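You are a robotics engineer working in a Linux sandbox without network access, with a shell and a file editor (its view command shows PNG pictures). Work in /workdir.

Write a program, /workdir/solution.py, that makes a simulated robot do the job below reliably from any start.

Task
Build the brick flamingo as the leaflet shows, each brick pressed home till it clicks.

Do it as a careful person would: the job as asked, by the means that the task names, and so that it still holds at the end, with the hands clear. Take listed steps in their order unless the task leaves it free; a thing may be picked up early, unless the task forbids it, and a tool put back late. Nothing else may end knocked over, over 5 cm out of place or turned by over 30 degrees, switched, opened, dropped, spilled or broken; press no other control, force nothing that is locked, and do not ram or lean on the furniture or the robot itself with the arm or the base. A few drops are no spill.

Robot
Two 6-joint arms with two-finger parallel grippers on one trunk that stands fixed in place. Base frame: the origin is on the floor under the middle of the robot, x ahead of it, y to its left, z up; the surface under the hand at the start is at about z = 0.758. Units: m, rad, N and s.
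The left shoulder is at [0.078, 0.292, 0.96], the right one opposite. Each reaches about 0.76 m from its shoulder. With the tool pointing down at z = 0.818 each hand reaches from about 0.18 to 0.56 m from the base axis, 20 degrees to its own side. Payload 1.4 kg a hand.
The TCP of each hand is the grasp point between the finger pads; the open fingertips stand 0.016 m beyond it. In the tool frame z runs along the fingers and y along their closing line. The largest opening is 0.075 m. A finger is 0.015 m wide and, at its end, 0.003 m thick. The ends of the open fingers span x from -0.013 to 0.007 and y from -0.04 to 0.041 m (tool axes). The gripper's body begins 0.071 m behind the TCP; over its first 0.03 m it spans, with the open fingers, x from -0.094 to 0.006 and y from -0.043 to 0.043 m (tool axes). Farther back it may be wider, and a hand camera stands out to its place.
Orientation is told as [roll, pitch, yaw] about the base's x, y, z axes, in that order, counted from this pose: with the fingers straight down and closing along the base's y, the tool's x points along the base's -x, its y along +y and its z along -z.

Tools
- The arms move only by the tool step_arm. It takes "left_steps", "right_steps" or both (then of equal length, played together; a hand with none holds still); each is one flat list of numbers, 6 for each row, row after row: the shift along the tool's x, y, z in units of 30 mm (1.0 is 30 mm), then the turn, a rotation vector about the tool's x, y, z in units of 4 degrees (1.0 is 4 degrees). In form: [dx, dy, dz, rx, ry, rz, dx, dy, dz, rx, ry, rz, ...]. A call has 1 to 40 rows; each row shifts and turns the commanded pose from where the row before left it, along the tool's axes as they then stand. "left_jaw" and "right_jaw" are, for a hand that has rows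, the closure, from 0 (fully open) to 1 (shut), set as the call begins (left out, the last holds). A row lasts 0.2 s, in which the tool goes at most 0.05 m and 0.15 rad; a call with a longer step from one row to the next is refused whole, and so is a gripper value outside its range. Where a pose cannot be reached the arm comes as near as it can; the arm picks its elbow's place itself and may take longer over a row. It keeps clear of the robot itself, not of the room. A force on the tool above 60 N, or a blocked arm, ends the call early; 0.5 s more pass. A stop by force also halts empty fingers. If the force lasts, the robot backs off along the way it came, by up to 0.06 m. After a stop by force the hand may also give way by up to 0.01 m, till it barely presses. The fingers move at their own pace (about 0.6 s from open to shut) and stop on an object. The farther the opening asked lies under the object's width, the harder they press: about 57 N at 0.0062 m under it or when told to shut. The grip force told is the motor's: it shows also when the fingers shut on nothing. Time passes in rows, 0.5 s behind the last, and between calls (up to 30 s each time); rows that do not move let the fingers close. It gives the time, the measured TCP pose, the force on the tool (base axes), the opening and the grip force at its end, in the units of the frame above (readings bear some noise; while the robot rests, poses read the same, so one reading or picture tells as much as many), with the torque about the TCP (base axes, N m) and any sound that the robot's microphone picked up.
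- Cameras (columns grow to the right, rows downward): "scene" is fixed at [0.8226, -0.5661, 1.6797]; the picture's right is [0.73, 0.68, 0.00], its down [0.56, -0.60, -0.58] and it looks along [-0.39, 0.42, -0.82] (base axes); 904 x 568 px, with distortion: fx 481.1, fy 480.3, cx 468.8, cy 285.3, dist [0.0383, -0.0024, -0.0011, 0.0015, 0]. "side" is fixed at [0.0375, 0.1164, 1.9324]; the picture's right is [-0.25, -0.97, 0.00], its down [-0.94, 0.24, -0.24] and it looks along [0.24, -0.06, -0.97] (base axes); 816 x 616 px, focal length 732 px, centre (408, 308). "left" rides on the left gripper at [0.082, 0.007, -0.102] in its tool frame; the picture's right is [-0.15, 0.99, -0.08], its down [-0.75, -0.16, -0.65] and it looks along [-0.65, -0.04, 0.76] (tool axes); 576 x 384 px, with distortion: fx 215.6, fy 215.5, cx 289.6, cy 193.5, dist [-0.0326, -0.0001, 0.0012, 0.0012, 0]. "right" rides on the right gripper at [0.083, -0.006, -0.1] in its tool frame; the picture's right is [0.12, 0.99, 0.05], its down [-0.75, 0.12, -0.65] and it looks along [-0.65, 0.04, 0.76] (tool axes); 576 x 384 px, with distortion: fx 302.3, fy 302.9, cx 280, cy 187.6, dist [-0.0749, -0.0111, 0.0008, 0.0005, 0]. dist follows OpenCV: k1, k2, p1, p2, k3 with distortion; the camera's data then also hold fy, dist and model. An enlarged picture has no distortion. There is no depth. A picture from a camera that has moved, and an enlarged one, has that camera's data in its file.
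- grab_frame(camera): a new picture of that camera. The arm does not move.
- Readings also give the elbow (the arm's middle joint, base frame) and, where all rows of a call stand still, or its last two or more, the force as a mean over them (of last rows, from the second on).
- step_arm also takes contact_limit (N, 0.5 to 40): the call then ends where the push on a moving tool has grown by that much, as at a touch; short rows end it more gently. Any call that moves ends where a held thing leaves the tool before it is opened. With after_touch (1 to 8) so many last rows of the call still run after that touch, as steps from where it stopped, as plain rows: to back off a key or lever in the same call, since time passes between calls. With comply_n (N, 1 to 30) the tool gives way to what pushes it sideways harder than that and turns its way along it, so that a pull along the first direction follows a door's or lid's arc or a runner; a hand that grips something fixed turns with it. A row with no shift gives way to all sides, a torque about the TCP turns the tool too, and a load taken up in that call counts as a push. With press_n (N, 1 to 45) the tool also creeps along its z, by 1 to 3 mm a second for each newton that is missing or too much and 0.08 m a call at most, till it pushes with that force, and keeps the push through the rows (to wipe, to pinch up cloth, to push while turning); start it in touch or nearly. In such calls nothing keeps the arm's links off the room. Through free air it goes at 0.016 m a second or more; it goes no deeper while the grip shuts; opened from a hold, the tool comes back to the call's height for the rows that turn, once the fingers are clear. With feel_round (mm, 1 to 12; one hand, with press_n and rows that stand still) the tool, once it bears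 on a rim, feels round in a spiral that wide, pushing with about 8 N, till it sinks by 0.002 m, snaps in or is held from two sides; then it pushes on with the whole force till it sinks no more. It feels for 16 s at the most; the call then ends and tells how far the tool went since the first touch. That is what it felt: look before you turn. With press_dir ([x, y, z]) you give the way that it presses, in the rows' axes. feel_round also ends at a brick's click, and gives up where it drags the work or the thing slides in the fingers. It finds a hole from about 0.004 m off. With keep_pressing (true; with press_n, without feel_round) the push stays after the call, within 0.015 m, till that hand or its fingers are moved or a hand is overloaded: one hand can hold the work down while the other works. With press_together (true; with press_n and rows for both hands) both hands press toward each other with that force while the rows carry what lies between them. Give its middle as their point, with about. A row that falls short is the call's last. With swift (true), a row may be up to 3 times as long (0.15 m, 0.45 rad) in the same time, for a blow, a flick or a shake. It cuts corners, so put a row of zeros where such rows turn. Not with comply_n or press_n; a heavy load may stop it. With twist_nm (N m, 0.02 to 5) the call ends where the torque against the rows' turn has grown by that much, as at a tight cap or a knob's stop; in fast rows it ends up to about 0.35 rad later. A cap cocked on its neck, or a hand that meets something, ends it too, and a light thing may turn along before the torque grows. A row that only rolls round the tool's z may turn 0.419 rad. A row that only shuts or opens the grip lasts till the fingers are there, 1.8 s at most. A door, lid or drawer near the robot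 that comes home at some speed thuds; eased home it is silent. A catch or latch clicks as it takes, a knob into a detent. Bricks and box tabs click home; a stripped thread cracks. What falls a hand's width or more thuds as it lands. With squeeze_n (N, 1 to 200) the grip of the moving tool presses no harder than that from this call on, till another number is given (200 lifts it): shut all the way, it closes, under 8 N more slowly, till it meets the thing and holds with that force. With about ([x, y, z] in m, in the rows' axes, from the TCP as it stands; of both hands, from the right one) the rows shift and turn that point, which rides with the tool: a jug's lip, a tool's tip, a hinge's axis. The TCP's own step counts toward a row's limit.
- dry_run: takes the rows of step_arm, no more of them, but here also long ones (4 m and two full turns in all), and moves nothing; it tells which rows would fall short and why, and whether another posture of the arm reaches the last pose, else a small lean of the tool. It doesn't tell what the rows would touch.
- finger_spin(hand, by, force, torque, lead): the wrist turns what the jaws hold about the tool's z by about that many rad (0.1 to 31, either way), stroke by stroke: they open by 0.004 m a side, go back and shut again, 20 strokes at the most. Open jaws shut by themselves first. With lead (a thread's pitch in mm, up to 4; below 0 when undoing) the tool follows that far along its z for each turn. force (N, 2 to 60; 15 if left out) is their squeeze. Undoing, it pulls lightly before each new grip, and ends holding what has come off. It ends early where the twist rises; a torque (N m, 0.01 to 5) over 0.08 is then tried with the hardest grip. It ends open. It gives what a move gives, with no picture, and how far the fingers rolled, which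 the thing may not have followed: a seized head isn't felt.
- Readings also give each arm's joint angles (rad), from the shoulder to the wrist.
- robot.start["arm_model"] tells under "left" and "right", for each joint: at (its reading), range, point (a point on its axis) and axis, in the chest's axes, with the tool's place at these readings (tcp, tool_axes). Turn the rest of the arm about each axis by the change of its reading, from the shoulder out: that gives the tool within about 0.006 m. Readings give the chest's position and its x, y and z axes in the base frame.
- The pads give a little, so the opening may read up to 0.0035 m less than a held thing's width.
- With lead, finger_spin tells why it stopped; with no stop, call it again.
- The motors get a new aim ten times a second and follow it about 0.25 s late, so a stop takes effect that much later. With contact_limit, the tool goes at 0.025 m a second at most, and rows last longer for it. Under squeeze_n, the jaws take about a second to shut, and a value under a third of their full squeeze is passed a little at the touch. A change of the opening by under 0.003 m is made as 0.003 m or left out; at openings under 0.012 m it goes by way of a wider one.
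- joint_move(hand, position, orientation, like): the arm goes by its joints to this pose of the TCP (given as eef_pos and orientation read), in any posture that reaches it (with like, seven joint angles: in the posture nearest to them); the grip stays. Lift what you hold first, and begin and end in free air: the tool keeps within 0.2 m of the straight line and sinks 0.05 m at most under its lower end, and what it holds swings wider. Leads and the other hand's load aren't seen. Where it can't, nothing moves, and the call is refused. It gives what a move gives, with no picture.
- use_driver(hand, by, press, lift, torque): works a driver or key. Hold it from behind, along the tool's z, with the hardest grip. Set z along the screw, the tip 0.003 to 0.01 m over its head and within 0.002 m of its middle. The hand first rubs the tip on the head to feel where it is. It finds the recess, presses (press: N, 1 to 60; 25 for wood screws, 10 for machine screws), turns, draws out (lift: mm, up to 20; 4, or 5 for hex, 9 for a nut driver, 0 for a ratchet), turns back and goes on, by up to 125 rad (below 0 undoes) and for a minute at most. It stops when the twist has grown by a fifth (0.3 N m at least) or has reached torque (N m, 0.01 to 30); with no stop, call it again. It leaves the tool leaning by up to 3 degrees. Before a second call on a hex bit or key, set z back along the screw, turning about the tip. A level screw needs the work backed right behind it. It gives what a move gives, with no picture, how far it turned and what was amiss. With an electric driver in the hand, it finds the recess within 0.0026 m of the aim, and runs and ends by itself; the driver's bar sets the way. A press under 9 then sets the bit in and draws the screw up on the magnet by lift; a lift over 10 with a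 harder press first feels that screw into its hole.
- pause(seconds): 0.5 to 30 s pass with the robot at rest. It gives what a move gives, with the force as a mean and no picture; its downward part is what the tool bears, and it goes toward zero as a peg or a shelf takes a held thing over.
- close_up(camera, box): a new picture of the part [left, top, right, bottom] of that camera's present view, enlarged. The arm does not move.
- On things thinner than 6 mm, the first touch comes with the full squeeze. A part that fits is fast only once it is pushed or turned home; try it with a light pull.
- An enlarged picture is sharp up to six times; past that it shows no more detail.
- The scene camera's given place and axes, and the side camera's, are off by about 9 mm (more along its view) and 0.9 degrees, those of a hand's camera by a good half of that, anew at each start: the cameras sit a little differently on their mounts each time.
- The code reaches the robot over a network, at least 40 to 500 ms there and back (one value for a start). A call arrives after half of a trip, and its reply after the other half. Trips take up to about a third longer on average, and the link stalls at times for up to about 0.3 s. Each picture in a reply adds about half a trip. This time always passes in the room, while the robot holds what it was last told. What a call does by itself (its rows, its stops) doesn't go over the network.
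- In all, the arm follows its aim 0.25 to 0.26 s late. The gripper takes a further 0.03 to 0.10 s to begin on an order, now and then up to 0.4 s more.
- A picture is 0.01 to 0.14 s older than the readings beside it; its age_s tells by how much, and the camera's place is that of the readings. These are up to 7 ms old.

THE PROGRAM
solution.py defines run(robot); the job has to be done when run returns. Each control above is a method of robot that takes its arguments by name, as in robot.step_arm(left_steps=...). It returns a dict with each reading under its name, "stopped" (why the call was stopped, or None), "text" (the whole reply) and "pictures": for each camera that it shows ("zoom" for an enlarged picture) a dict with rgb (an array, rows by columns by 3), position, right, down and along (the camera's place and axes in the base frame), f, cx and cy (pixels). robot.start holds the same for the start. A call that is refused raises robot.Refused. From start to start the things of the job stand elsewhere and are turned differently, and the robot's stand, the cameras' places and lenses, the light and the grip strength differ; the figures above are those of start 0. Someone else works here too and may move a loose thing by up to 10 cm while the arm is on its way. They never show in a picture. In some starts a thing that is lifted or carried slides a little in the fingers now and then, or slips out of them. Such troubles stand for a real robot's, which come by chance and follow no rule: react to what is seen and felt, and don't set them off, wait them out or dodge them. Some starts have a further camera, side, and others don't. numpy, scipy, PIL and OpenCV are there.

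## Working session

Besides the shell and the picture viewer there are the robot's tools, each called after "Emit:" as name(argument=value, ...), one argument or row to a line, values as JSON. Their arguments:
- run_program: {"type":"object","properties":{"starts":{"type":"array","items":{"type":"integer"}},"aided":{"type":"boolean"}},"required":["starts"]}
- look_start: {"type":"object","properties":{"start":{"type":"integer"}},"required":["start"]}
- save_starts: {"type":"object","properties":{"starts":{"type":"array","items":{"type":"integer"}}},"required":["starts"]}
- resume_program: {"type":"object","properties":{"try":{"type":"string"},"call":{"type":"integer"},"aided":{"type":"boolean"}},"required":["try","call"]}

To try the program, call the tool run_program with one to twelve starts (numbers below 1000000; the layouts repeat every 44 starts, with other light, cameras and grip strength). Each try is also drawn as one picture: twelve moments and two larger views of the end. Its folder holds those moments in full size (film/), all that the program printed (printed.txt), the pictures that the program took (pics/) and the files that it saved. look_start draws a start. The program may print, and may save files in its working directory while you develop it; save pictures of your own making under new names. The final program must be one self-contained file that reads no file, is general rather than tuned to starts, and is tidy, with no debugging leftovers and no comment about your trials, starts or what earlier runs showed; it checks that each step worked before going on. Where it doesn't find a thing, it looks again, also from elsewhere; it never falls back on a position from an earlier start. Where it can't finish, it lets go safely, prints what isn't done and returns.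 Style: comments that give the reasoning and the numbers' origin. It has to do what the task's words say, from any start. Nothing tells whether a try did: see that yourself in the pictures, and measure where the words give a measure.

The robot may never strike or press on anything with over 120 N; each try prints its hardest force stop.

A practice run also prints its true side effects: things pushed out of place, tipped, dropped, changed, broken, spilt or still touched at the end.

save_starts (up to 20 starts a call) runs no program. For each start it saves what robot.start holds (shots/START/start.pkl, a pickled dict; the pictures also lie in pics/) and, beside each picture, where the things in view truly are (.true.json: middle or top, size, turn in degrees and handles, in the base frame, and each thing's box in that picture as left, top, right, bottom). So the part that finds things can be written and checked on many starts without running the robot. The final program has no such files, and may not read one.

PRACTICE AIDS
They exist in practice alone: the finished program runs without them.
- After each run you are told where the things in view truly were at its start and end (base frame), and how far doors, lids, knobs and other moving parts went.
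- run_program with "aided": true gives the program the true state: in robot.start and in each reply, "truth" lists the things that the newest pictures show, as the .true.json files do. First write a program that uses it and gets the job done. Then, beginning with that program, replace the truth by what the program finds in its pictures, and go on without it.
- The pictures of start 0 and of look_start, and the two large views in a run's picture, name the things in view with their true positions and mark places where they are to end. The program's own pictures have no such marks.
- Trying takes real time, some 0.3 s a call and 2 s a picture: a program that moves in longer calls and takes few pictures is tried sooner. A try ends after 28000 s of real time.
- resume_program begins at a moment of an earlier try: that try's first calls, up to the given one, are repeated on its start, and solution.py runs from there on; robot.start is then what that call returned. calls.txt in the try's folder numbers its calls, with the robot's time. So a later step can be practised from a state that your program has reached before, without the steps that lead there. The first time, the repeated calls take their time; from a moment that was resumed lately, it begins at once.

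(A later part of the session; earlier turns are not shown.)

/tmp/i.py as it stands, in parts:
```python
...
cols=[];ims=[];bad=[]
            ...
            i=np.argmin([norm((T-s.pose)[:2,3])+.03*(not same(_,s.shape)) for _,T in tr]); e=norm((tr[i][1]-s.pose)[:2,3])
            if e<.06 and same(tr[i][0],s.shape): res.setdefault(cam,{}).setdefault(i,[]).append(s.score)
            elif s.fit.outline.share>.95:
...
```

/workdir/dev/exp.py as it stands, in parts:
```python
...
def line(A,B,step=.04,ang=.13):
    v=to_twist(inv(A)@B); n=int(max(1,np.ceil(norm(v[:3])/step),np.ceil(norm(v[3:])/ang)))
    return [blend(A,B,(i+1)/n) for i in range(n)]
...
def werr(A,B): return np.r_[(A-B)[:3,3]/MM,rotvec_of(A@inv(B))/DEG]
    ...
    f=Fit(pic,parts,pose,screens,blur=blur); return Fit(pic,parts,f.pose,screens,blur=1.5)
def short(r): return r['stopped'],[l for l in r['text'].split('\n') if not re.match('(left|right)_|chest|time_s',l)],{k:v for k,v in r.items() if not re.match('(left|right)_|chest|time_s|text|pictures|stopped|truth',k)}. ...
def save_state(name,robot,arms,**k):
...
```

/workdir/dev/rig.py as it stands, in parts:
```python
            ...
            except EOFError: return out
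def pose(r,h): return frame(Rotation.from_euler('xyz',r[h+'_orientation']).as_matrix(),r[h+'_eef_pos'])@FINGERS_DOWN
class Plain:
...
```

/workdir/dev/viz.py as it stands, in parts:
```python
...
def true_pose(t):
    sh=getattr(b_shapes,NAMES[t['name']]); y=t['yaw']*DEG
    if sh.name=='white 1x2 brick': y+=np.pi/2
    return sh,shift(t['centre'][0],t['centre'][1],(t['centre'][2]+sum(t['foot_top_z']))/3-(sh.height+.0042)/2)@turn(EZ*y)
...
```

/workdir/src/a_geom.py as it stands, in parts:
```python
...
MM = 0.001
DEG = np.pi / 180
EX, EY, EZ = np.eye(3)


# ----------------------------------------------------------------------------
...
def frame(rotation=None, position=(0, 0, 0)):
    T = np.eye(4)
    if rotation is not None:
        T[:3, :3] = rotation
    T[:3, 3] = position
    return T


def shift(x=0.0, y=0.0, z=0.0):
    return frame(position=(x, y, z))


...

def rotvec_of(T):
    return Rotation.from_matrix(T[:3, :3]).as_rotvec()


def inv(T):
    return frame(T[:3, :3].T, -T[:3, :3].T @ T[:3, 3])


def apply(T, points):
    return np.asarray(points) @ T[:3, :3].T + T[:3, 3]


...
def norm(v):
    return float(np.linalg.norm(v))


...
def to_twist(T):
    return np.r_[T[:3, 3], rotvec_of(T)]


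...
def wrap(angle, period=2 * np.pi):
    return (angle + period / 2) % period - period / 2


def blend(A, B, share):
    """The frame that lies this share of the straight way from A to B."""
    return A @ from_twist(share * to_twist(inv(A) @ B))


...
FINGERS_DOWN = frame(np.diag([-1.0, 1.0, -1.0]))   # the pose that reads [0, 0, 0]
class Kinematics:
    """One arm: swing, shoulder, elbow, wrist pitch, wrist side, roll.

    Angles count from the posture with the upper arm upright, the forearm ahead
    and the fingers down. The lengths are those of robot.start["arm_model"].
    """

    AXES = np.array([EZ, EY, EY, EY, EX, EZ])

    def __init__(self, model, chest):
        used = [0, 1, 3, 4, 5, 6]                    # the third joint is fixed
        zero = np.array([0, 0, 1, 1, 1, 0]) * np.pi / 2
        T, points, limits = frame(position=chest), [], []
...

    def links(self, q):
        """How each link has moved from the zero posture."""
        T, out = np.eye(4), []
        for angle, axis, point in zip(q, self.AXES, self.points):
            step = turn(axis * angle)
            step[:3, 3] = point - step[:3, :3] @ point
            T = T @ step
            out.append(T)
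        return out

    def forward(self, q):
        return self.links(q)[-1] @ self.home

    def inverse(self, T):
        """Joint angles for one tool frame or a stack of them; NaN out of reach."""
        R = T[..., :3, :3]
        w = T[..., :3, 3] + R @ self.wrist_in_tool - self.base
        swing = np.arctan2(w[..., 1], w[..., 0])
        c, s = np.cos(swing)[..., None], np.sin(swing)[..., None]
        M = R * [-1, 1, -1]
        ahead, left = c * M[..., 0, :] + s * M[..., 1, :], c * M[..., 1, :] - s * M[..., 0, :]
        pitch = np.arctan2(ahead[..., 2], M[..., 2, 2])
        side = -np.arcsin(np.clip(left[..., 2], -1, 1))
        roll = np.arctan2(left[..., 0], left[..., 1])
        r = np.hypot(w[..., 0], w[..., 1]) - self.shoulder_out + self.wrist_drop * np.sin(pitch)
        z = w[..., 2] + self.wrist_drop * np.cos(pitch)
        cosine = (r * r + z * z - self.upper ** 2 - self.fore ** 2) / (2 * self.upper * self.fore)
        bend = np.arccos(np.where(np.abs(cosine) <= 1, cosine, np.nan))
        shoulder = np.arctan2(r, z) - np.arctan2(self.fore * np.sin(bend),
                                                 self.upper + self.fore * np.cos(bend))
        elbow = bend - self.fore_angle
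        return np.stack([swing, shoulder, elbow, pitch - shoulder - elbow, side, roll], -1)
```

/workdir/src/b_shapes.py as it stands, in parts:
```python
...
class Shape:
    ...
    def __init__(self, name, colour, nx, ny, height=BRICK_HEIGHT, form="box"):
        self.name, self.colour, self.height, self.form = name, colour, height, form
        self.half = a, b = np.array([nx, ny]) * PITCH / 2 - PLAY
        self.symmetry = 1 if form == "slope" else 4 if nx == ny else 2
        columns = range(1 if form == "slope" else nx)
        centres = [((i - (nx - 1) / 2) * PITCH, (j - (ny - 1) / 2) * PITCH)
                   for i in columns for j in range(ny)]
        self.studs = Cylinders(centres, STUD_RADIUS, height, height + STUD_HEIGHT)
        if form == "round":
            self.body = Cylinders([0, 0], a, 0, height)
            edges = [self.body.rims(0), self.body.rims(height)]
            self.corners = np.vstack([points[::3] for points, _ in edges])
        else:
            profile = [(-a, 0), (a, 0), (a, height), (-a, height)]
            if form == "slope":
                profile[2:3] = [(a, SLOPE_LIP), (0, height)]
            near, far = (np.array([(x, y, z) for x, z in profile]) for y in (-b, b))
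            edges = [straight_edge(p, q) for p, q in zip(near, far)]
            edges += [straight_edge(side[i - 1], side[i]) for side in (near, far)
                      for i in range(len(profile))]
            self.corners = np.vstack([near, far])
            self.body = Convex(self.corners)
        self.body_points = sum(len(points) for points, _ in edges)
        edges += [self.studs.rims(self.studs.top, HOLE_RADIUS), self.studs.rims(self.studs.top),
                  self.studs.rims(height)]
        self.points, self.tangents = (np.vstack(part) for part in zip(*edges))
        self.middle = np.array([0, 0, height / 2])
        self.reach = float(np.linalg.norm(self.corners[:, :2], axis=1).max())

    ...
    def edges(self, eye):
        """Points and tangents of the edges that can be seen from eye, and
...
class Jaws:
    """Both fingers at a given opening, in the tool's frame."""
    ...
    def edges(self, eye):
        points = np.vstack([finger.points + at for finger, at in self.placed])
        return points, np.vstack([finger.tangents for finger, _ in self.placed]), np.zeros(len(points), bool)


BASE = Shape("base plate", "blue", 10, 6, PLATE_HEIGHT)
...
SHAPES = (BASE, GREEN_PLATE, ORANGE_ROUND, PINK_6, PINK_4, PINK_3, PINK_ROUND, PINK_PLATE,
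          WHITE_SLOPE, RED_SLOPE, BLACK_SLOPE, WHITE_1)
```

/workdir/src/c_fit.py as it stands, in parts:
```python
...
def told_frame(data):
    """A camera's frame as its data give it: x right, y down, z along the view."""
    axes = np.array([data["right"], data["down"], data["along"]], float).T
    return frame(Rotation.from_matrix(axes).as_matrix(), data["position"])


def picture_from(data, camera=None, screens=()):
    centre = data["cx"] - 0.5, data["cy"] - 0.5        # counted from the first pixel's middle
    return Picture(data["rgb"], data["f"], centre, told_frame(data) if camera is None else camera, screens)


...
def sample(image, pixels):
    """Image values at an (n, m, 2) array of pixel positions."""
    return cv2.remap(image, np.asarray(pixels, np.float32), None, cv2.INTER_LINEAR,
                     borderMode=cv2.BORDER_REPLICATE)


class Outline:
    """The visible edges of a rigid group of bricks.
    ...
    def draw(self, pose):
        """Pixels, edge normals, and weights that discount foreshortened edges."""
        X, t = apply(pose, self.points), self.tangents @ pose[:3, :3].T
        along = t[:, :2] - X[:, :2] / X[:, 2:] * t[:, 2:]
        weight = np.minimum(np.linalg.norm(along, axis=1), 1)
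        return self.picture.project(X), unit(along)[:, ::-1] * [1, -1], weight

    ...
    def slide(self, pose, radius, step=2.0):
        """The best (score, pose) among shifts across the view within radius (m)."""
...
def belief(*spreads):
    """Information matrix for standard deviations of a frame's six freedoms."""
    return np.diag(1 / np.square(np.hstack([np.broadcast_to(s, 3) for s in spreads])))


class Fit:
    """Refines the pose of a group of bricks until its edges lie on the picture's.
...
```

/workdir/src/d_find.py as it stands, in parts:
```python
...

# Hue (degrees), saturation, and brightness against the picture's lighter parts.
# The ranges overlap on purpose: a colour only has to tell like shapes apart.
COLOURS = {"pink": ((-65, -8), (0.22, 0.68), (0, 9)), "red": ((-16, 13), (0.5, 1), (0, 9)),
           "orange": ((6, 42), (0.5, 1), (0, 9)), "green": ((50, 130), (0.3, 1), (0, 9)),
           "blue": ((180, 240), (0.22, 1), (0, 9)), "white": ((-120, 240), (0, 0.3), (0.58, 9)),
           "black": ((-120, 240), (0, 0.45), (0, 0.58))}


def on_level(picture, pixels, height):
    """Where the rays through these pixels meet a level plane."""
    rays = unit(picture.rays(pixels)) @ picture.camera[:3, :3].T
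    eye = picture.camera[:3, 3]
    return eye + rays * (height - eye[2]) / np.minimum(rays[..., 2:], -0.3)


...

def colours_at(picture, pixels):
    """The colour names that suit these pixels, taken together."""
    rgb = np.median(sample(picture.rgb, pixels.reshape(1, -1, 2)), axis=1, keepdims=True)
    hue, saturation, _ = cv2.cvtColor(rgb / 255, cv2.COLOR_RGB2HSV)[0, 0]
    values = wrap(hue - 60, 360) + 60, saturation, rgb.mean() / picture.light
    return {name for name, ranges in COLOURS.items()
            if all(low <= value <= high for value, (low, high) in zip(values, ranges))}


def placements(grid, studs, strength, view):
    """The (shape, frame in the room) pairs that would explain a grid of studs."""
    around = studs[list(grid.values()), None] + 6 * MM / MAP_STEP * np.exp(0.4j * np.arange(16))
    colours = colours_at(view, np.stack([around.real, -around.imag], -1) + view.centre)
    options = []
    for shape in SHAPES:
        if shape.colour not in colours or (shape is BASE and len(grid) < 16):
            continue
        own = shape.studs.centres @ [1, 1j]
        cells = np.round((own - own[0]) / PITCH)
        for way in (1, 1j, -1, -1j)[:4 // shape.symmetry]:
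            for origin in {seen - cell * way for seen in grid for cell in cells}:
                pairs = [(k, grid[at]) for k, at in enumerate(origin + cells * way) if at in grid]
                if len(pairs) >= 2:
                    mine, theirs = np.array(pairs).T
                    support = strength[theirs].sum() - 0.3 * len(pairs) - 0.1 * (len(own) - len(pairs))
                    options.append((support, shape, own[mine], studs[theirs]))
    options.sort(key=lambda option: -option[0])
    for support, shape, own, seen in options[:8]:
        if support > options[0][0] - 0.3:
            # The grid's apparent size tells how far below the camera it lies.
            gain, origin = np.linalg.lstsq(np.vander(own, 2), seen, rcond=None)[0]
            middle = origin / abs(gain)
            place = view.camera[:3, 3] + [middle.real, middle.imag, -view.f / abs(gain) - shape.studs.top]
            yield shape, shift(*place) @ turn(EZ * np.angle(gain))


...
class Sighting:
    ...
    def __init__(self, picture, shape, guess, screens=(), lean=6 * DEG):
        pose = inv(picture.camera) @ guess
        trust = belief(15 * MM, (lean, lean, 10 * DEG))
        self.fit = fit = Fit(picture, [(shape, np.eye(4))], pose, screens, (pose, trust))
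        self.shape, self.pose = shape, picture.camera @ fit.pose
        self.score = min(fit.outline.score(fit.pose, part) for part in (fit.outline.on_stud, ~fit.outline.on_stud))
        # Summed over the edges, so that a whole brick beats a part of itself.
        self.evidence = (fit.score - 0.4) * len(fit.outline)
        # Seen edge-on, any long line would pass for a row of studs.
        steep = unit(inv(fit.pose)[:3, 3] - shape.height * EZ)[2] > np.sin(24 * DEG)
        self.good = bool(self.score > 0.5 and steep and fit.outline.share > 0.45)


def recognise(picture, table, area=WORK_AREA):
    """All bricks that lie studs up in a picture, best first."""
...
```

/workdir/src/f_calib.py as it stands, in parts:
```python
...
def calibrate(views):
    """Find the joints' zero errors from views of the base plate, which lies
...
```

View /workdir/view/m1.png

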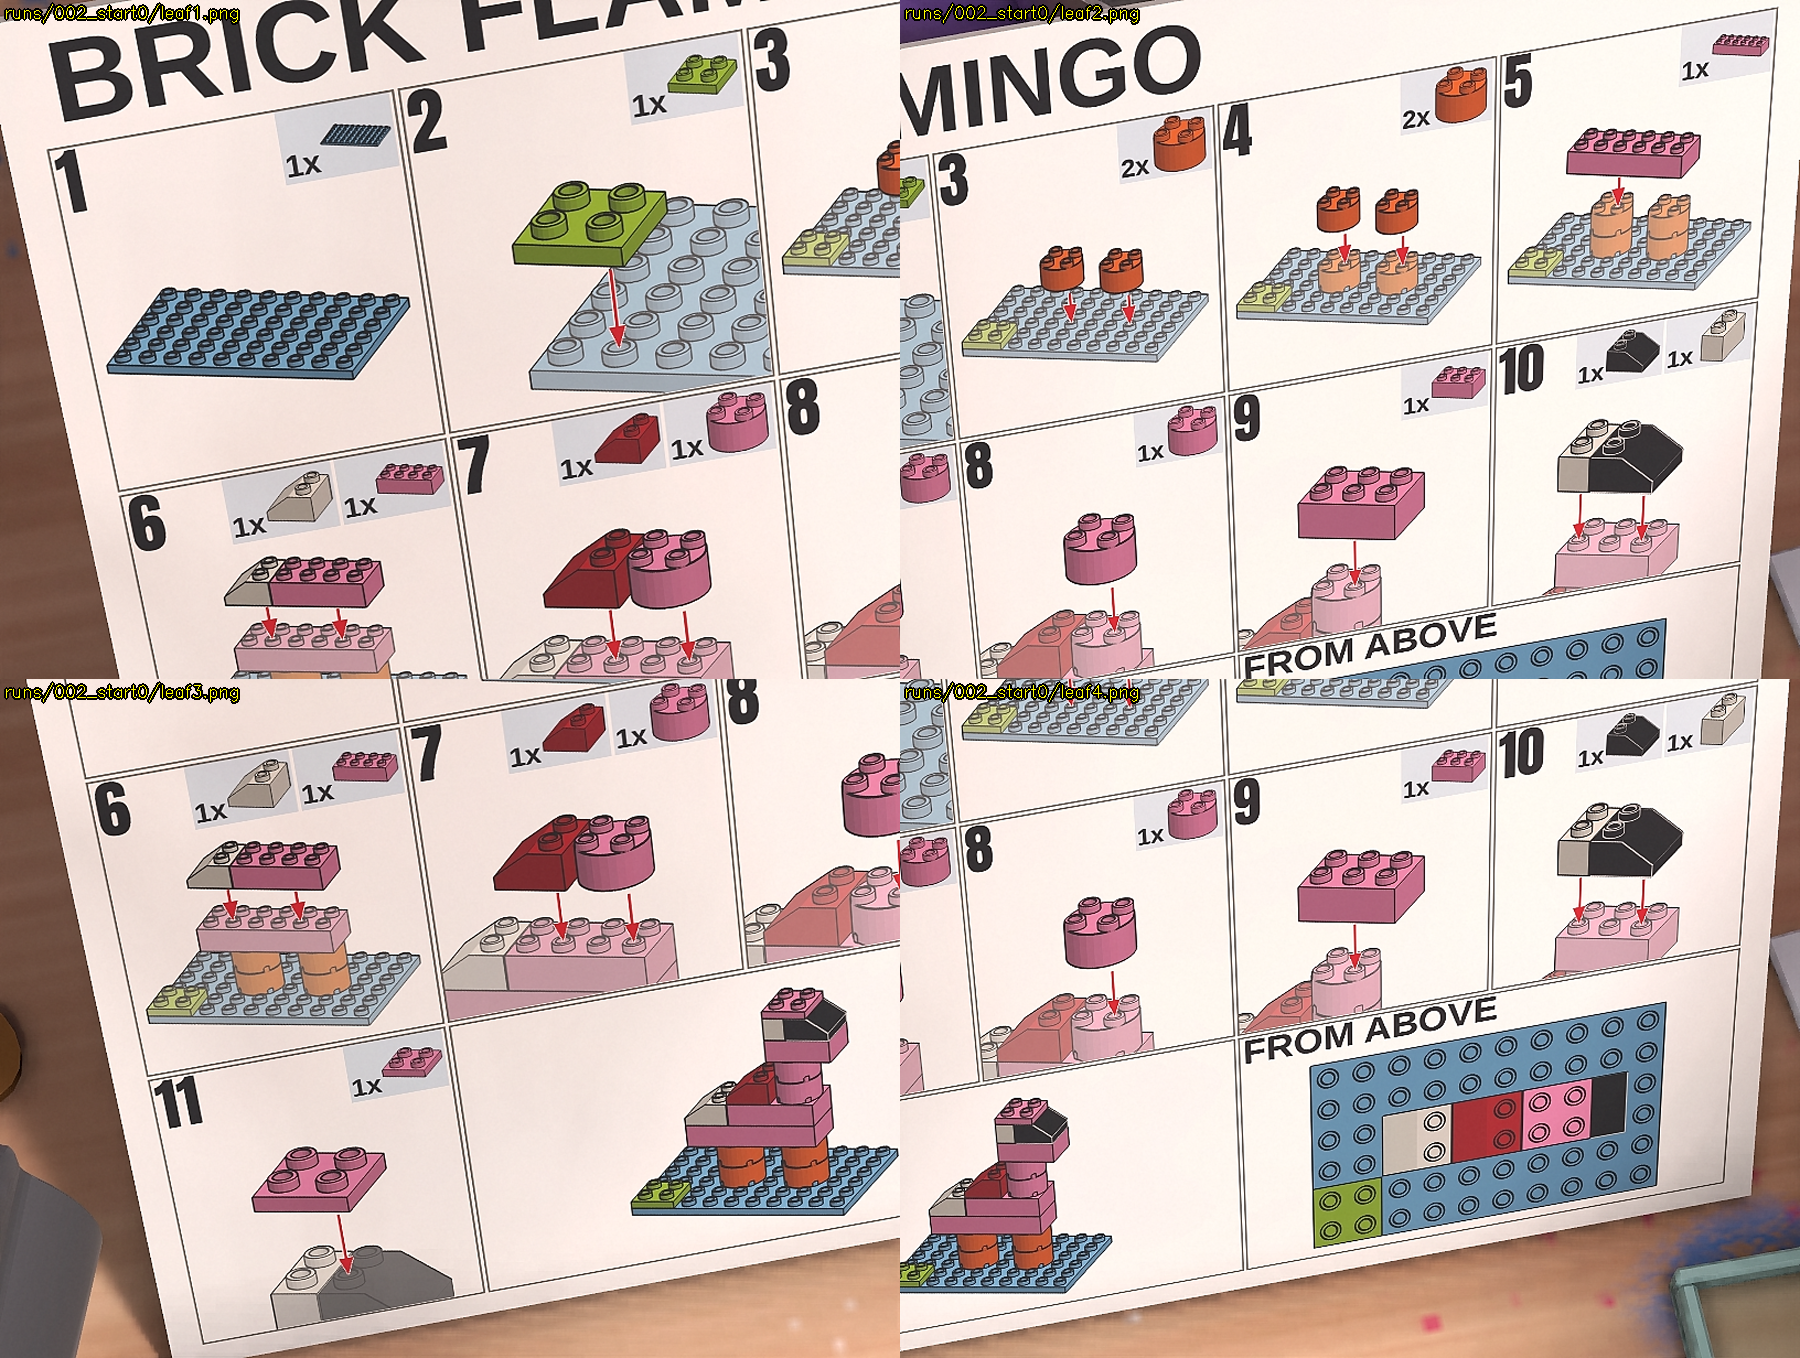

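```bash
cd /workdir
python3 - <<'E'
import re
s=open('src/d_find.py').read()
a=s.index('# Hue (degrees)'); b=s.index('def on_level')
s=s[:a]+'''# Hue (degrees), saturation, and brightness against the picture's lighter parts.
# The ranges are wide on purpose: a colour only has to tell like shapes apart.
COLOURS = {"pink": ((-65, -6), (0.2, 0.72), (0, 9)), "red": ((-20, 14), (0.42, 1), (0, 9)),
           "orange": ((4, 44), (0.42, 1), (0, 9)), "green": ((50, 130), (0.25, 1), (0, 9)),
           "blue": ((180, 240), (0.18, 1), (0, 9)), "white": ((-120, 240), (0, 0.32), (0.52, 9)),
           "black": ((-120, 240), (0, 0.42), (0, 0.52))}
FORMS = list({shape.build: shape for shape in SHAPES}.values())     # one of each, whatever its colour


'''+s[b:]
a=s.index('def colours_at'); b=s.index('        own = shape.studs.centres')
s=s[:a]+'''def colours_of(outline, pose):
    """The colour names that suit what lies inside a brick's outline."""
    picture, pixels = outline.picture, outline.draw(pose)[0]
    # Most weight goes to the sides: tops mirror the lamps and look pale.
    rim = pixels[~outline.on_stud]
    pixels = np.vstack([rim + share * (rim.mean(0) - rim) for share in (0.1, 0.2, 0.35)])
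    rgb = np.median(sample(picture.rgb, pixels[None]), axis=1, keepdims=True)
    hue, saturation, _ = cv2.cvtColor(rgb / 255, cv2.COLOR_RGB2HSV)[0, 0]
    values = wrap(hue - 60, 360) + 60, saturation, rgb.mean() / picture.light
    outline.values = values  # DEV
    return {name for name, ranges in COLOURS.items()
            if all(low <= value <= high for value, (low, high) in zip(values, ranges))}


def placements(grid, studs, strength, view):
    """The (shape, frame in the room) pairs that would explain a grid of studs."""
    options = []
    for shape in FORMS:
        if (shape is BASE) != (len(grid) > 16):
            continue
'''+s[b:]
s=s.replace('''        self.good = bool(self.score > 0.5 and steep and fit.outline.share > 0.45)
''','''        self.good = False
        if self.score > 0.5 and steep and fit.outline.share > 0.45:
            colours = colours_of(fit.outline, fit.pose)
            for kind in SHAPES:
                if kind.build == shape.build and kind.colour in colours:
                    self.shape, self.good = kind, True
''')
open('src/d_find.py','w').write(s)
s=open('src/b_shapes.py').read()
s=s.replace('''        self.half = a, b''','''        self.build = nx, ny, height, form
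        self.half = a, b''')
open('src/b_shapes.py','w').write(s)
s=open('/tmp/i.py').read()
s=s.replace("res.setdefault(cam,{}).setdefault(i,[]).append(s.score)","res.setdefault(cam,{}).setdefault(i,[]).append(s.score); cols.append((s.shape.colour,s.fit.outline.values))")
s+='''
for c in COLOURS:
    v=np.array([x for n,x in cols if n==c]); print(c,len(v),v.min(0),v.max(0))
'''
open('/tmp/i.py','w').write(s)
E
python3 /tmp/i.py 007_start9 007_start25 009_start6 009_start8 009_start15 009_start24; cat runs/015_start9/out.txt | cut -c1-150 | head -20
```

```text
007_start9 24 pics 0.4160890380541484
hand [0.61, 0.98, 0.92, 0.78, 0.93, 0.62, 0.9, 0.89, 0, 0.92, 0.87, 0.9, 0.94, 0.88, 0.66, 0.94]
[(0.56, 'pink 2x3 brick', 'pink 2x4 brick')]
007_start25 24 pics 0.37313581506411236
hand [0, 0.94, 0.88, 0, 0.96, 0.94, 0.95, 1.06, 0.82, 0.88, 0.85, 0, 0.83, 0.84, 0.58, 0.89]
[(0.55, 'pink round brick', 'pink 2x4 brick'), (0.54, 'white 1x2 brick', 'white slope'), (0.54, 'white 1x2 brick', 'white slope'), (0.53, 'white 1x2 brick', 'white slope'), (0.53, 'white 1x2 brick', 'white slope'), (0.5, 'black slope', 'pink 2x4 brick')]
009_start6 19 pics 0.7234578509079782
scene [0.79, 0, 0.78, 0, 0.79, 0.63, 0, 0.85, 0, 0.69, 0.78, 0.81, 0.82, 0, 0.65, 0.85]
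side [0.88, 0.86, 0.88, 0.85, 0, 0.82, 0.88, 0.65, 0.83, 0.89, 0.83, 0.85, 0.88, 0.76, 0.74, 0.76]
[(0.79, 'pink round brick', 'orange round brick'), (0.72, 'pink 2x6 brick', ''), (0.72, 'pink 2x6 brick', ''), (0.72, 'pink 2x6 brick', '')]
009_start8 19 pics 0.5497367633016486
scene [0.87, 0.9, 0.8, 0.83, 0.79, 0, 0.82, 0.79, 0.77, 0.75, 0.8, 0.85, 0.82, 0.83, 0.81, 0.81]
side [0.85, 0.77, 0.8, 0.81, 0.76, 0.64, 0.78, 0.81, 0.73, 0.83, 0.62, 0.8, 0.74, 0.76, 0.57, 0.82]
[]
009_start15 15 pics 0.8297212759653727
scene [0.87, 0.85, 0.84, 0.78, 0.77, 0.63, 0.75, 0.79, 0.84, 0.77, 0.65, 0.72, 0.84, 0.83, 0.78, 0.85]
side [0.88, 0.81, 0.91, 0.77, 0.82, 0.82, 0.78, 0.84, 0.78, 0.83, 0.79, 0.8, 0.82, 0.81, 0.67, 0.85]
[]
009_start24 16 pics 0.7671329081058502
scene [0.9, 0.88, 0.79, 0.85, 0.88, 0.84, 0.85, 0.93, 0.86, 0.88, 0.78, 0.83, 0.89, 0.86, 0.82, 0.85]
side [0.9, 0.74, 0.75, 0.81, 0, 0, 0.72, 0, 0.59, 0.84, 0, 0, 0, 0, 0.52, 0]
[(0.71, 'pink 2x4 brick', 'pink 2x6 brick'), (0.5, 'pink 2x2 plate', '')]
pink 181 [-49.04   0.24   0.38] [-10.57   0.5    1.13]
red 26 [-4.56  0.63  0.25] [6.11 0.84 0.64]
orange 125 [16.28  0.61  0.35] [26.18  0.94  0.91]
green 31 [64.19  0.51  0.39] [80.79  0.82  0.71]
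blue 34 [193.34   0.32   0.6 ] [217.27   0.53   0.93]
white 56 [-110.43    0.02    0.63] [28.13  0.2   1.43]
black 35 [-101.63    0.04    0.16] [238.89   0.26   0.48]
  up scores 0.79 0.89 err [ 0.93 -1.58 10.57 -0.42 -0.17  0.06] slip [ 0.02  0.02 -0.02 -0.01 -0.05  0.09] plate [-0.49 -0.4   0.59 -0.04  0.07 -0.13]
  land scores 0.77 0.88 err [0.13 0.75 2.42 0.27 0.11 0.04] slip [ 0.01  0.09 -0.07  0.07  0.04  0.01] plate [-0.24  0.19 -1.1  -0.12  0.11  0.03] F [
       [0. 0.] []
STATE s9d after call 4
  F8 scores 0.77 0.88 err [ 0.13  0.8   2.27  0.18 -0.01  0.04] slip [ 0.01  0.02 -0.04 -0.04 -0.05 -0.01] plate [-0.65 -0.42 -0.57  0.07  0.05 -0.01]
       [] dict_keys(["left joints allow a turn about the tool's z of"])
  F12 scores 0.76 0.88 err [ 0.13  0.82  1.78  0.18 -0.11  0.01] slip [ 0.    0.04 -0.01  0.02 -0.1  -0.01] plate [-0.86 -0.25 -0.93 -0.    0.05  0.01
       [] dict_keys(["left joints allow a turn about the tool's z of"])
  F16 scores 0.74 0.86 err [ 0.15  0.7  -0.72  0.2  -0.12 -0.02] slip [ 0.04 -0.12  0.13 -0.03 -0.11 -0.03] plate [-1.34 -0.71 -1.27  0.05  0.14 -0.11
       ['heard: click'] dict_keys(["left joints allow a turn about the tool's z of", 'heard'])
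  F20 scores 0.73 0.86 err [ 0.16  0.7  -0.71  0.23 -0.07  0.  ] slip [-0.    0.01  0.   -0.03 -0.03  0.03] plate [-1.49 -0.18 -2.16  0.11  0.33  0.06
       [] dict_keys(["left joints allow a turn about the tool's z of"])
  F25 scores 0.78 0.87 err [ 0.14  0.71 -0.75  0.14 -0.05 -0.04] slip [-0.   -0.   -0.02 -0.05  0.08 -0.04] plate [-1.2   0.02 -2.76  0.08  0.33  0.01
       [] dict_keys(["left joints allow a turn about the tool's z of"])
  F30 scores 0.77 0.87 err [ 0.17  0.7  -0.7   0.28 -0.06 -0.1 ] slip [ 0.04 -0.01  0.04  0.07 -0.1  -0.06] plate [-3.44  0.63 -4.47  0.28  0.64 -0.11
       [] dict_keys(["left joints allow a turn about the tool's z of"])
  F36 scores 0.77 0.08 err [  5.56  -4.62 -11.38   1.01   1.89   0.33] slip [ 0.01  0.06 -0.08  0.01 -0.1  -0.04] plate [ 0.37 -3.59  1.29  1.62  3.18
       [] dict_keys(["left joints allow a turn about the tool's z of"])
  F20 scores 0.74 0.85 err [ 0.16  0.79 -0.79  0.3  -0.04 -0.1 ] slip [-0.01  0.01 -0.01 -0.03  0.06  0.05] plate [-0.9   0.08 -2.15  0.07  0.19  0.02
       [] dict_keys(["left joints allow a turn about the tool's z of"])
```

```bash
cd /workdir && python3 - <<'E'
s=open('src/d_find.py').read()
s=s.replace('(0.2, 0.72)','(0.18, 0.62)').replace('"red": ((-20, 14), (0.42, 1)','"red": ((-20, 14), (0.5, 1)')
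open('src/d_find.py','w').write(s)
s=open('src/a_geom.py').read()
a=s.index('    def links(self, q):'); b=s.index('    def inverse(self, T):')
s=s[:a]+'''    def links(self, q):
        """How each link has moved from the zero posture; q may be a stack."""
        T, out = np.eye(4), []
        for angle, axis, point in zip(np.moveaxis(q, -1, 0), self.AXES, self.points):
            T = T @ shift(*point) @ spin(axis, angle) @ shift(*-point)
            out.append(T)
        return out

    def forward(self, q):
        return self.links(q)[-1] @ self.home

    def torques(self, q, point, force):
        """What the joints must give for the hand to push with a force at a point."""
        return np.array([np.cross(apply(link, on_axis) - point, link[:3, :3] @ axis) @ force
                         for link, axis, on_axis in zip(self.links(q), self.AXES, self.points)])

'''+s[b:]
s=s.replace('''def rotvec_of(T):''','''def spin(axis, angle):
    """A turn about a unit axis, or a stack of them for an array of angles."""
    cross = np.zeros((4, 4))
    cross[:3, :3] = np.cross(np.eye(3), axis)
    angle = np.asarray(angle)[..., None, None]
    return np.eye(4) + np.sin(angle) * cross + (1 - np.cos(angle)) * (cross @ cross)


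def rotvec_of(T):''')
s=s.replace('''    return np.asarray(points) @ T[:3, :3].T + T[:3, 3]
''','''    """Points moved by a frame; a stack of frames gives a stack of point sets."""
    place = T[:3, 3] if T.ndim == 2 else T[..., None, :3, 3]
    return np.asarray(points) @ np.swapaxes(T[..., :3, :3], -1, -2) + place
''')
s=s.replace('''    return frame(T[:3, :3].T, -T[:3, :3].T @ T[:3, 3])
''','''    return np.linalg.inv(T)
''')
open('src/a_geom.py','w').write(s)
E
cat > src/e_arm.py <<'E'
from d_find import *


# ----------------------------------------------------------------------------
# An arm with its hand camera
# ----------------------------------------------------------------------------

WIDEST = 75 * MM
ROW_UNITS = np.repeat([30 * MM, 4 * DEG], 3)
# Measured on the arm: how far each joint trails its command while it slides
# (rad), and how hard it pushes for a given lead (N m / rad).
FRICTION = np.array([4.3, 14, 9, 6, 7, 8]) * 1e-3
STIFFNESS = np.array([80, 80, 80, 10, 10, 10])
# Drawn in and 0.25 m over the table, the hand is clear of everything on it.
HOME = np.array([0, -0.15, 0.2, -0.2, 0, 0])
# The middle of what the camera sees past the fingers lies this far off the tool's z.
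CLEAR_VIEW = 21 * DEG


class Interrupted(Exception):
    """A step did not go as planned; look again and plan anew."""


def zoom_box(data, points, margin):
    """The part of a camera's view that shows these points (in the camera's frame)."""
    size = np.array(np.shape(data["rgb"])[1::-1], float)
    lens = np.array([[data["f"], 0, data["cx"]], [0, data.get("fy", data["f"]), data["cy"]], [0, 0, 1]])
    ahead = np.c_[np.clip(points[:, :2] / np.maximum(points[:, 2:], 1e-3), -1.4, 1.4), np.ones(len(points))]
    pixels = cv2.projectPoints(ahead, np.zeros(3), np.zeros(3), lens,
                               np.array(data.get("dist", np.zeros(5)), float))[0][:, 0]
    low, high = np.clip(pixels.min(0), 0, size), np.clip(pixels.max(0), 0, size)
    half = size * np.clip(margin * ((high - low) / size).max(), 1 / 6, 1) / 2
    middle = np.clip((low + high) / 2, half, size - half)
    return [float(v) for v in np.r_[middle - half, middle + half]]


def ball(middle, radius):
    return middle + radius * np.vstack([np.eye(3), -np.eye(3)])


class FixedCamera:
    def __init__(self, robot, name):
        self.robot, self.name, self.lens = robot, name, robot.start["pictures"][name]
        self.camera = told_frame(self.lens)

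    def look(self, points, margin=1.0):
        box = zoom_box(self.lens, apply(inv(self.camera), points), margin)
        return picture_from(self.robot.close_up(camera=self.name, box=box)["pictures"]["zoom"], self.camera)


class Arm:
    """Poses are true ones: the readings corrected by the joints' zero errors."""

    def __init__(self, robot, hand):
        self.robot, self.hand, self.side = robot, hand, 1 if hand == "left" else -1
        self.kin = Kinematics(robot.start["arm_model"][hand], robot.start["chest position"])
        self.offsets = np.zeros(6)
        self.note(robot.start)
        self.sent = self.read                  # the commanded joint angles
        self.adrift = False                    # whether a stop has moved that command
        self.lens = robot.start["pictures"][hand]
        self.mount = inv(self.pose) @ told_frame(self.lens)
        self.held = None                       # a Brick, with its pose in the tool's frame

    def note(self, reply):
        rotation = Rotation.from_euler("xyz", reply[self.hand + "_orientation"]).as_matrix()
        # The pose is told in finer steps than the joint angles are.
        self.read = self.kin.inverse(frame(rotation, reply[self.hand + "_eef_pos"]) @ FINGERS_DOWN)
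        self.gap = reply[self.hand + "_finger_gap"]
        self.heard = str(reply.get("heard") or "")
        self.force = np.array(reply.get(self.hand + "_mean force", reply[self.hand + "_wrist_force"]))  # DEV
        self.reply = reply  # DEV

    @property
    def joints(self):
        return self.read + self.offsets

    @property
    def pose(self):
        return self.kin.forward(self.joints)

    @property
    def camera(self):
        return self.pose @ self.mount

    def ease(self, T):
        """How far (rad) the joints stay from their limits, and the elbow from
        straight, at a tool pose or a stack of them; negative out of reach."""
        q = self.kin.inverse(T) - self.offsets
        room = np.minimum(q - self.kin.limits[:, 0], self.kin.limits[:, 1] - q).min(-1)
        # Near a straight elbow or a wrist bent right aside, small steps of the
        # tool need large ones of the joints.
        return np.minimum.reduce([room, (q[..., 2] + self.kin.fore_angle - 10 * DEG) / 2,
                                  65 * DEG - np.abs(q[..., 4])])

    def send(self, commands, step, gap=None, **options):
        """Go through these commanded joint angles in rows of about step metres."""
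        path = [self.sent]
        for command in commands:
            probes = self.kin.forward(np.linspace(path[-1], command, 7))
            pace = max(max(norm(v[:3]) / step, norm(v[3:]) / min(4 * step, 0.13))
                       for v in map(to_twist, inv(probes[:-1]) @ probes[1:]))
            path.extend(np.linspace(path[-1], command, int(6 * pace) + 2)[1:])
        aims = self.kin.forward(np.array(path))
        rows = np.array([to_twist(T) / ROW_UNITS for T in inv(aims[:-1]) @ aims[1:]])
        if gap is not None:
            options[self.hand + "_jaw"] = float(np.clip(1 - gap / WIDEST, 0, 1))
        for first in range(0, len(rows), 40):
            options[self.hand + "_steps"] = rows[first:first + 40].ravel().tolist()
            reply = self.robot.step_arm(**options)
            self.note(reply)
            trouble = reply["stopped"] or [key for key in reply if "out of reach" in key]
            if trouble:
                self.sent, self.adrift = self.read, True
                raise Interrupted(f"the {self.hand} arm stopped: {trouble}")
        self.sent = path[-1]

    def follow(self, path, step=35 * MM, **options):
        """Go through these true joint angles, each joint leading by its friction."""
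        commands, before, lead = [], self.joints, np.zeros(6)
        for q in path:
            lead = np.where(np.abs(q - before) > 0.002, np.sign(q - before) * FRICTION, lead)
            commands.append(q - self.offsets + lead)
            before = q
        self.send(commands, step, **options)

    def glide(self, T, step=12 * MM, **options):
        """Take the tool along a straight line."""
        start = self.pose
        count = int(norm((T - start)[:3, 3]) / (15 * MM)) + 1
        self.follow([self.kin.inverse(blend(start, T, (k + 1) / count)) for k in range(count)], step, **options)

    def settle(self, T, tolerance):
        """Nudge the joints that friction left short till the tool is at T."""
        for _ in range(4):
            if norm((self.pose - T)[:3, 3]) < tolerance:
                break
            miss, lead = self.kin.inverse(T) - self.joints, self.sent - self.read
            push = np.sign(miss) * np.maximum(np.sign(miss) * lead, 0.6 * FRICTION) + miss
            self.send([self.read + np.where(np.abs(miss) > 0.12 * FRICTION, push, lead)], 10 * MM)

    def anchor(self):
        """Rows count from the commanded pose, which is unknown after a stop;
        a joint move to where the hand is sets it anew."""
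        aim = self.kin.forward(self.read)
        angles = Rotation.from_matrix((aim @ FINGERS_DOWN)[:3, :3]).as_euler("xyz")
        try:
            reply = self.robot.joint_move(hand=self.hand, position=aim[:3, 3].tolist(), orientation=angles.tolist())
        except self.robot.Refused as why:
            trace("anchor refused", why)  # DEV
            return
        self.sent, self.adrift = self.read, False
        self.note(reply)

    def look(self, points, margin=1.1):
        """A hand-camera picture, enlarged round these points of the room."""
        box = zoom_box(self.lens, apply(inv(self.camera), points), margin)
        data = self.robot.close_up(camera=self.hand, box=box)["pictures"]["zoom"]
        return picture_from(data, self.camera, [(Jaws(self.gap), inv(self.mount))])

    def find_fingers(self):
        """Measure how the camera sits on the hand from the open fingers' outline."""
        parts = [(Jaws(self.gap), np.eye(4))]
        picture = self.look(apply(self.pose, parts[0][0].edges(None)[0]), 1.25)
        picture.screens = []
        told = inv(self.mount)
        guesses = [Outline(picture, parts, shift(z=depth) @ told).slide(shift(z=depth) @ told, 12 * MM, 3)
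                   for depth in np.arange(-15, 16, 3) * MM]
        fit = Fit(picture, parts, max(guesses, key=lambda guess: guess[0])[1],
                  prior=(told, belief(5 * MM, 0.5 * DEG)))
        trace(self.hand, "fingers", fit.score, to_twist(told @ inv(fit.pose)) / np.repeat([MM, DEG], 3))  # DEV
        if fit.score > 0.6:
            self.mount = inv(fit.pose)
        return fit.score > 0.6
E
python3 - <<'E'
s=open('/workdir/src/a_geom.py').read()
s=s.replace('bend = np.arccos(np.where(np.abs(cosine) <= 1, cosine, np.nan))','bend = np.arccos(np.clip(cosine, -1, 1))')
s=s.replace('"""Joint angles for one tool frame or a stack of them; NaN out of reach."""','"""Joint angles for a tool frame or a stack of them; out of reach the\n        elbow comes out straight."""')
s=s.replace('''EX, EY, EZ = np.eye(3)
''','''EX, EY, EZ = np.eye(3)
from devtools import trace, keep  # DEV
''',1)
open('/workdir/src/a_geom.py','w').write(s)
E
cat > dev/devtools.py <<'E'
"""tracing used only by lines marked DEV"""
import pickle, time, numpy as np, cv2
np.set_printoptions(precision=2,suppress=True,linewidth=200)
class S: out=None; robot=None; t0=time.time(); n=0; quiet=False
def fmt(a):
    if isinstance(a,(float,np.floating)): return '%.3g'%a if abs(a)<100 else '%.0f'%a
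    if isinstance(a,np.ndarray) and a.ndim==1 and a.dtype.kind=='f': return '['+' '.join('%.2f'%v if abs(v)<10 else '%.0f'%v for v in a)+']'
    if isinstance(a,(list,tuple)): return '('+' '.join(fmt(v) for v in a)+')'
    return str(a)
def trace(*a):
    if S.robot is None:
        if not S.quiet: print(*map(fmt,a))
        return
    if S.out is None: S.out=open('out.txt','w')
    print('#%d'%S.robot.n,*map(fmt,a),file=S.out,flush=True)
def keep(tag,**data):
    """store data; pictures are stored by the number of the call that took them"""
    if S.robot is not None: S.robot.note(tag,data)
E
cat > solution.py <<'E'
import sys; sys.path.insert(0,'/workdir/dev')
from exp import *
import devtools
def run(robot):
    robot=devtools.S.robot=Log(robot)
    arms=[Arm(robot,h) for h in('left','right')]
    tr=sorted([true_pose(t) for t in robot.start['truth']],key=lambda t:t[0] is not BASE); pl=tr[0][1]; table=pl[2,3]; c=pl[:3,3]
    home=lambda A,sw=.6:A.follow([HOME+[sw*A.side,0,0,0,0,0]])
    for A in arms:
        t=time.time(); home(A); trace('home',(A.read-A.sent)*1000,A.pose[:3,3],time.time()-t,A.reply['time_s']); A.find_fingers()
    A=arms[0]; r=A.read; t=time.time(); A.anchor(); trace('anchor',(A.read-r)*1000,time.time()-t,A.reply['time_s'],short(A.reply)[:2])
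    views=[]
    for A in arms:
        az=np.arctan2(*(c-A.kin.base)[1::-1])
        C=np.array([shift(*c)@spin(EZ,az+a*DEG)@spin(EY,(e-90)*DEG)@shift(z=d)@spin(EZ,w*DEG)@spin(EY,CLEAR_VIEW)@FINGERS_DOWN@shift(*-A.mount[:3,3]) for a in(-60,-30,0,30,60) for e in(40,55,70,85) for d in(.26,.33,.41,.5,.6) for w in(-60,0,60)])
        C=C[(A.ease(C)>.05)&(C[:,2,3]>table+.12)&(C[:,0,3]<.47)]; Q=A.kin.inverse(C); trace('cands',len(Q))
        ch=[Q[np.argmin(np.abs(Q[:,1:]-HOME[1:]).sum(1))]]
        for i in range(4): ch.append(Q[np.argmax(np.linalg.norm(Q[:,None]-ch,axis=2).min(1))])
        for q in sorted(ch,key=lambda q:q[5]):
            A.follow([q]); pic=A.look(apply(pl,BASE.corners),1.5)
            S=[s for s in recognise(pic,table,c[:2]+np.array([[-.16],[.16]])) if s.shape is BASE]
            trace(A.hand,q,[s.score for s in S],(A.joints-q)*1000)
            if S: views.append((A,A.read,Fit(pic,[(BASE,np.eye(4))],S[0].fit.pose,blur=2).pose))
        home(A)
    plate,r=calibrate(views); trace(np.abs(r).max(1),werr(plate,pl),[A.offsets/DEG for A in arms])
    for A in arms:
        for pitch,sws in((0.0,np.arange(-1.1,1.11,.275)),(.45,np.arange(1.1,-1.11,-.275))):
            for sw in sws:
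                A.follow([HOME+[sw,.15,-.1,.05-pitch,0,0]])
                pic=A.look(ball(A.pose[:3,3],1)); keep('wide',n=robot.n,camera=pic.camera,mount=A.mount,gap=A.gap,hand=A.hand,plate=plate)
        home(A,0)
        for cam in('scene','side'):
            if cam in robot.start['pictures']:
                F=FixedCamera(robot,cam); F.look(ball(apply(A.pose,[0,0,-.1]),.16)); keep('hand',n=robot.n,camera=F.camera,pose=A.pose,mount=A.mount,gap=A.gap)
        home(A)
E
```

```text
(no output)
```

Emit:
run_program(
  starts=[4,24,32],
  aided=true,
)

```text
start 4: the program ran to its end; ended at 137 s after 107 calls; force stops 0; side effects: none; picture: runs/016_start4/film.png
truly, at the start (base frame, m): light blue base plate middle [0.49, 0.187, 0.761], turned -87.0 degrees; light green two-by-two building plate middle [0.44, 0.411, 0.766], turned 122.0 degrees; orange round brick middle [0.39, 0.196, 0.768], turned -151.0 degrees; orange round brick middle [0.73, 0.473, 0.768], turned -147.0 degrees; orange round brick middle [0.405, 0.48, 0.773], turned -163.0 degrees; orange round brick middle [0.546, -0.307, 0.768], turned -43.0 degrees; pink two-by-six brick middle [0.334, 0.567, 0.768], turned 41.0 degrees; pink two-by-four brick middle [0.573, 0.037, 0.768], turned 9.0 degrees; white two-by-two sloped brick middle [0.332, 0.132, 0.768], turned -7.0 degrees; pink round brick middle [0.575, -0.212, 0.773], turned 15.0 degrees; red two-by-two sloped brick middle [0.415, -0.322, 0.768], turned 107.0 degrees; pink round brick middle [0.478, -0.317, 0.768], turned -141.0 degrees; pink two-by-three brick middle [0.4, 0.115, 0.768], turned -109.0 degrees; white one-by-two brick middle [0.603, 0.458, 0.768], turned 82.0 degrees; black two-by-two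 sloped brick middle [0.487, 0.603, 0.768], turned -174.0 degrees; pink two-by-two building plate middle [0.495, 0.043, 0.761], turned -170.0 degrees
truly, at the end (base frame, m): light blue base plate middle [0.49, 0.187, 0.761], turned -87.0 degrees; light green two-by-two building plate middle [0.44, 0.411, 0.766], turned 122.0 degrees; orange round brick middle [0.39, 0.196, 0.768], turned -151.0 degrees; orange round brick middle [0.73, 0.473, 0.768], turned -147.0 degrees; orange round brick middle [0.405, 0.48, 0.773], turned -163.0 degrees; orange round brick middle [0.546, -0.307, 0.768], turned -43.0 degrees; pink two-by-six brick middle [0.334, 0.567, 0.768], turned 41.0 degrees; pink two-by-four brick middle [0.573, 0.037, 0.768], turned 9.0 degrees; white two-by-two sloped brick middle [0.332, 0.132, 0.768], turned -7.0 degrees; pink round brick middle [0.575, -0.212, 0.773], turned 15.0 degrees; red two-by-two sloped brick middle [0.415, -0.322, 0.768], turned 107.0 degrees; pink round brick middle [0.478, -0.317, 0.768], turned -141.0 degrees; pink two-by-three brick middle [0.4, 0.115, 0.768], turned -109.0 degrees; white one-by-two brick middle [0.603, 0.458, 0.768], turned 82.0 degrees; black two-by-two sloped brick middle [0.487, 0.603, 0.768], turned -174.0 degrees; pink two-by-two building plate middle [0.495, 0.043, 0.761], turned -170.0 degrees

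start 24: the program ran to its end; ended at 127 s after 107 calls; force stops 0; side effects: none; picture: runs/016_start24/film.png
truly, at the start (base frame, m): light blue base plate middle [0.479, -0.102, 0.758], turned -95.0 degrees; light green two-by-two building plate middle [0.514, 0.198, 0.763], turned 134.0 degrees; orange round brick middle [0.569, 0.357, 0.764], turned 82.0 degrees; orange round brick middle [0.371, 0.14, 0.764], turned 71.0 degrees; orange round brick middle [0.369, -0.154, 0.764], turned 171.0 degrees; orange round brick middle [0.371, -0.091, 0.764], turned -90.0 degrees; pink two-by-six brick middle [0.576, 0.183, 0.769], turned -93.0 degrees; pink two-by-four brick middle [0.383, -0.344, 0.769], turned 151.0 degrees; white two-by-two sloped brick middle [0.792, 0.186, 0.764], turned 57.0 degrees; pink round brick middle [0.566, -0.013, 0.764], turned -16.0 degrees; red two-by-two sloped brick middle [0.489, -0.312, 0.769], turned 123.0 degrees; pink round brick middle [0.284, -0.358, 0.764], turned 136.0 degrees; pink two-by-three brick middle [0.255, -0.556, 0.764], turned -101.0 degrees; white one-by-two brick middle [0.429, -0.21, 0.764], turned 172.0 degrees; black two-by-two sloped brick middle [0.364, 0.257, 0.764], turned -58.0 degrees; pink two-by-two building plate middle [0.312, -0.172, 0.758], turned -58.0 degrees
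truly, at the end (base frame, m): light blue base plate middle [0.479, -0.102, 0.758], turned -95.0 degrees; light green two-by-two building plate middle [0.514, 0.198, 0.763], turned 134.0 degrees; orange round brick middle [0.569, 0.357, 0.764], turned 82.0 degrees; orange round brick middle [0.371, 0.14, 0.764], turned 71.0 degrees; orange round brick middle [0.369, -0.154, 0.764], turned 171.0 degrees; orange round brick middle [0.371, -0.091, 0.764], turned -90.0 degrees; pink two-by-six brick middle [0.576, 0.183, 0.769], turned -93.0 degrees; pink two-by-four brick middle [0.383, -0.344, 0.769], turned 151.0 degrees; white two-by-two sloped brick middle [0.792, 0.186, 0.764], turned 57.0 degrees; pink round brick middle [0.566, -0.013, 0.764], turned -16.0 degrees; red two-by-two sloped brick middle [0.489, -0.312, 0.769], turned 123.0 degrees; pink round brick middle [0.284, -0.358, 0.764], turned 136.0 degrees; pink two-by-three brick middle [0.255, -0.556, 0.764], turned -101.0 degrees; white one-by-two brick middle [0.429, -0.21, 0.764], turned 172.0 degrees; black two-by-two sloped brick middle [0.364, 0.257, 0.764], turned -58.0 degrees; pink two-by-two building plate middle [0.312, -0.172, 0.758], turned -58.0 degrees

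start 32: the program ran to its end; ended at 140 s after 107 calls; force stops 0; side effects: none; picture: runs/016_start32/film.png
truly, at the start (base frame, m): light blue base plate middle [0.54, 0.061, 0.769], turned -99.0 degrees; light green two-by-two building plate middle [0.434, 0.312, 0.774], turned 97.0 degrees; orange round brick middle [0.369, 0.048, 0.776], turned -57.0 degrees; orange round brick middle [0.267, 0.466, 0.776], turned 73.0 degrees; orange round brick middle [0.521, -0.262, 0.781], turned 120.0 degrees; orange round brick middle [0.722, -0.194, 0.776], turned 164.0 degrees; pink two-by-six brick middle [0.421, 0.399, 0.781], turned -27.0 degrees; pink two-by-four brick middle [0.586, -0.122, 0.781], turned -14.0 degrees; white two-by-two sloped brick middle [0.307, 0.216, 0.776], turned -180.0 degrees; pink round brick middle [0.418, 0.123, 0.776], turned -3.0 degrees; red two-by-two sloped brick middle [0.472, -0.066, 0.776], turned -9.0 degrees; pink round brick middle [0.599, -0.184, 0.781], turned 119.0 degrees; pink two-by-three brick middle [0.527, -0.173, 0.781], turned 96.0 degrees; white one-by-two brick middle [0.508, 0.375, 0.781], turned -61.0 degrees; black two-by-two sloped brick middle [0.444, -0.016, 0.776], turned 97.0 degrees; pink two-by-two building plate middle [0.415, -0.239, 0.769], turned -4.0 degrees
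truly, at the end (base frame, m): light blue base plate middle [0.54, 0.061, 0.769], turned -99.0 degrees; light green two-by-two building plate middle [0.434, 0.312, 0.774], turned 97.0 degrees; orange round brick middle [0.369, 0.048, 0.776], turned -57.0 degrees; orange round brick middle [0.267, 0.466, 0.776], turned 73.0 degrees; orange round brick middle [0.521, -0.262, 0.781], turned 120.0 degrees; orange round brick middle [0.722, -0.194, 0.776], turned 164.0 degrees; pink two-by-six brick middle [0.421, 0.399, 0.781], turned -27.0 degrees; pink two-by-four brick middle [0.586, -0.122, 0.781], turned -14.0 degrees; white two-by-two sloped brick middle [0.307, 0.216, 0.776], turned -180.0 degrees; pink round brick middle [0.418, 0.123, 0.776], turned -3.0 degrees; red two-by-two sloped brick middle [0.472, -0.066, 0.776], turned -9.0 degrees; pink round brick middle [0.599, -0.184, 0.781], turned 119.0 degrees; pink two-by-three brick middle [0.527, -0.173, 0.781], turned 96.0 degrees; white one-by-two brick middle [0.508, 0.375, 0.781], turned -61.0 degrees; black two-by-two sloped brick middle [0.444, -0.016, 0.776], turned 97.0 degrees; pink two-by-two building plate middle [0.415, -0.239, 0.769], turned -4.0 degrees
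```

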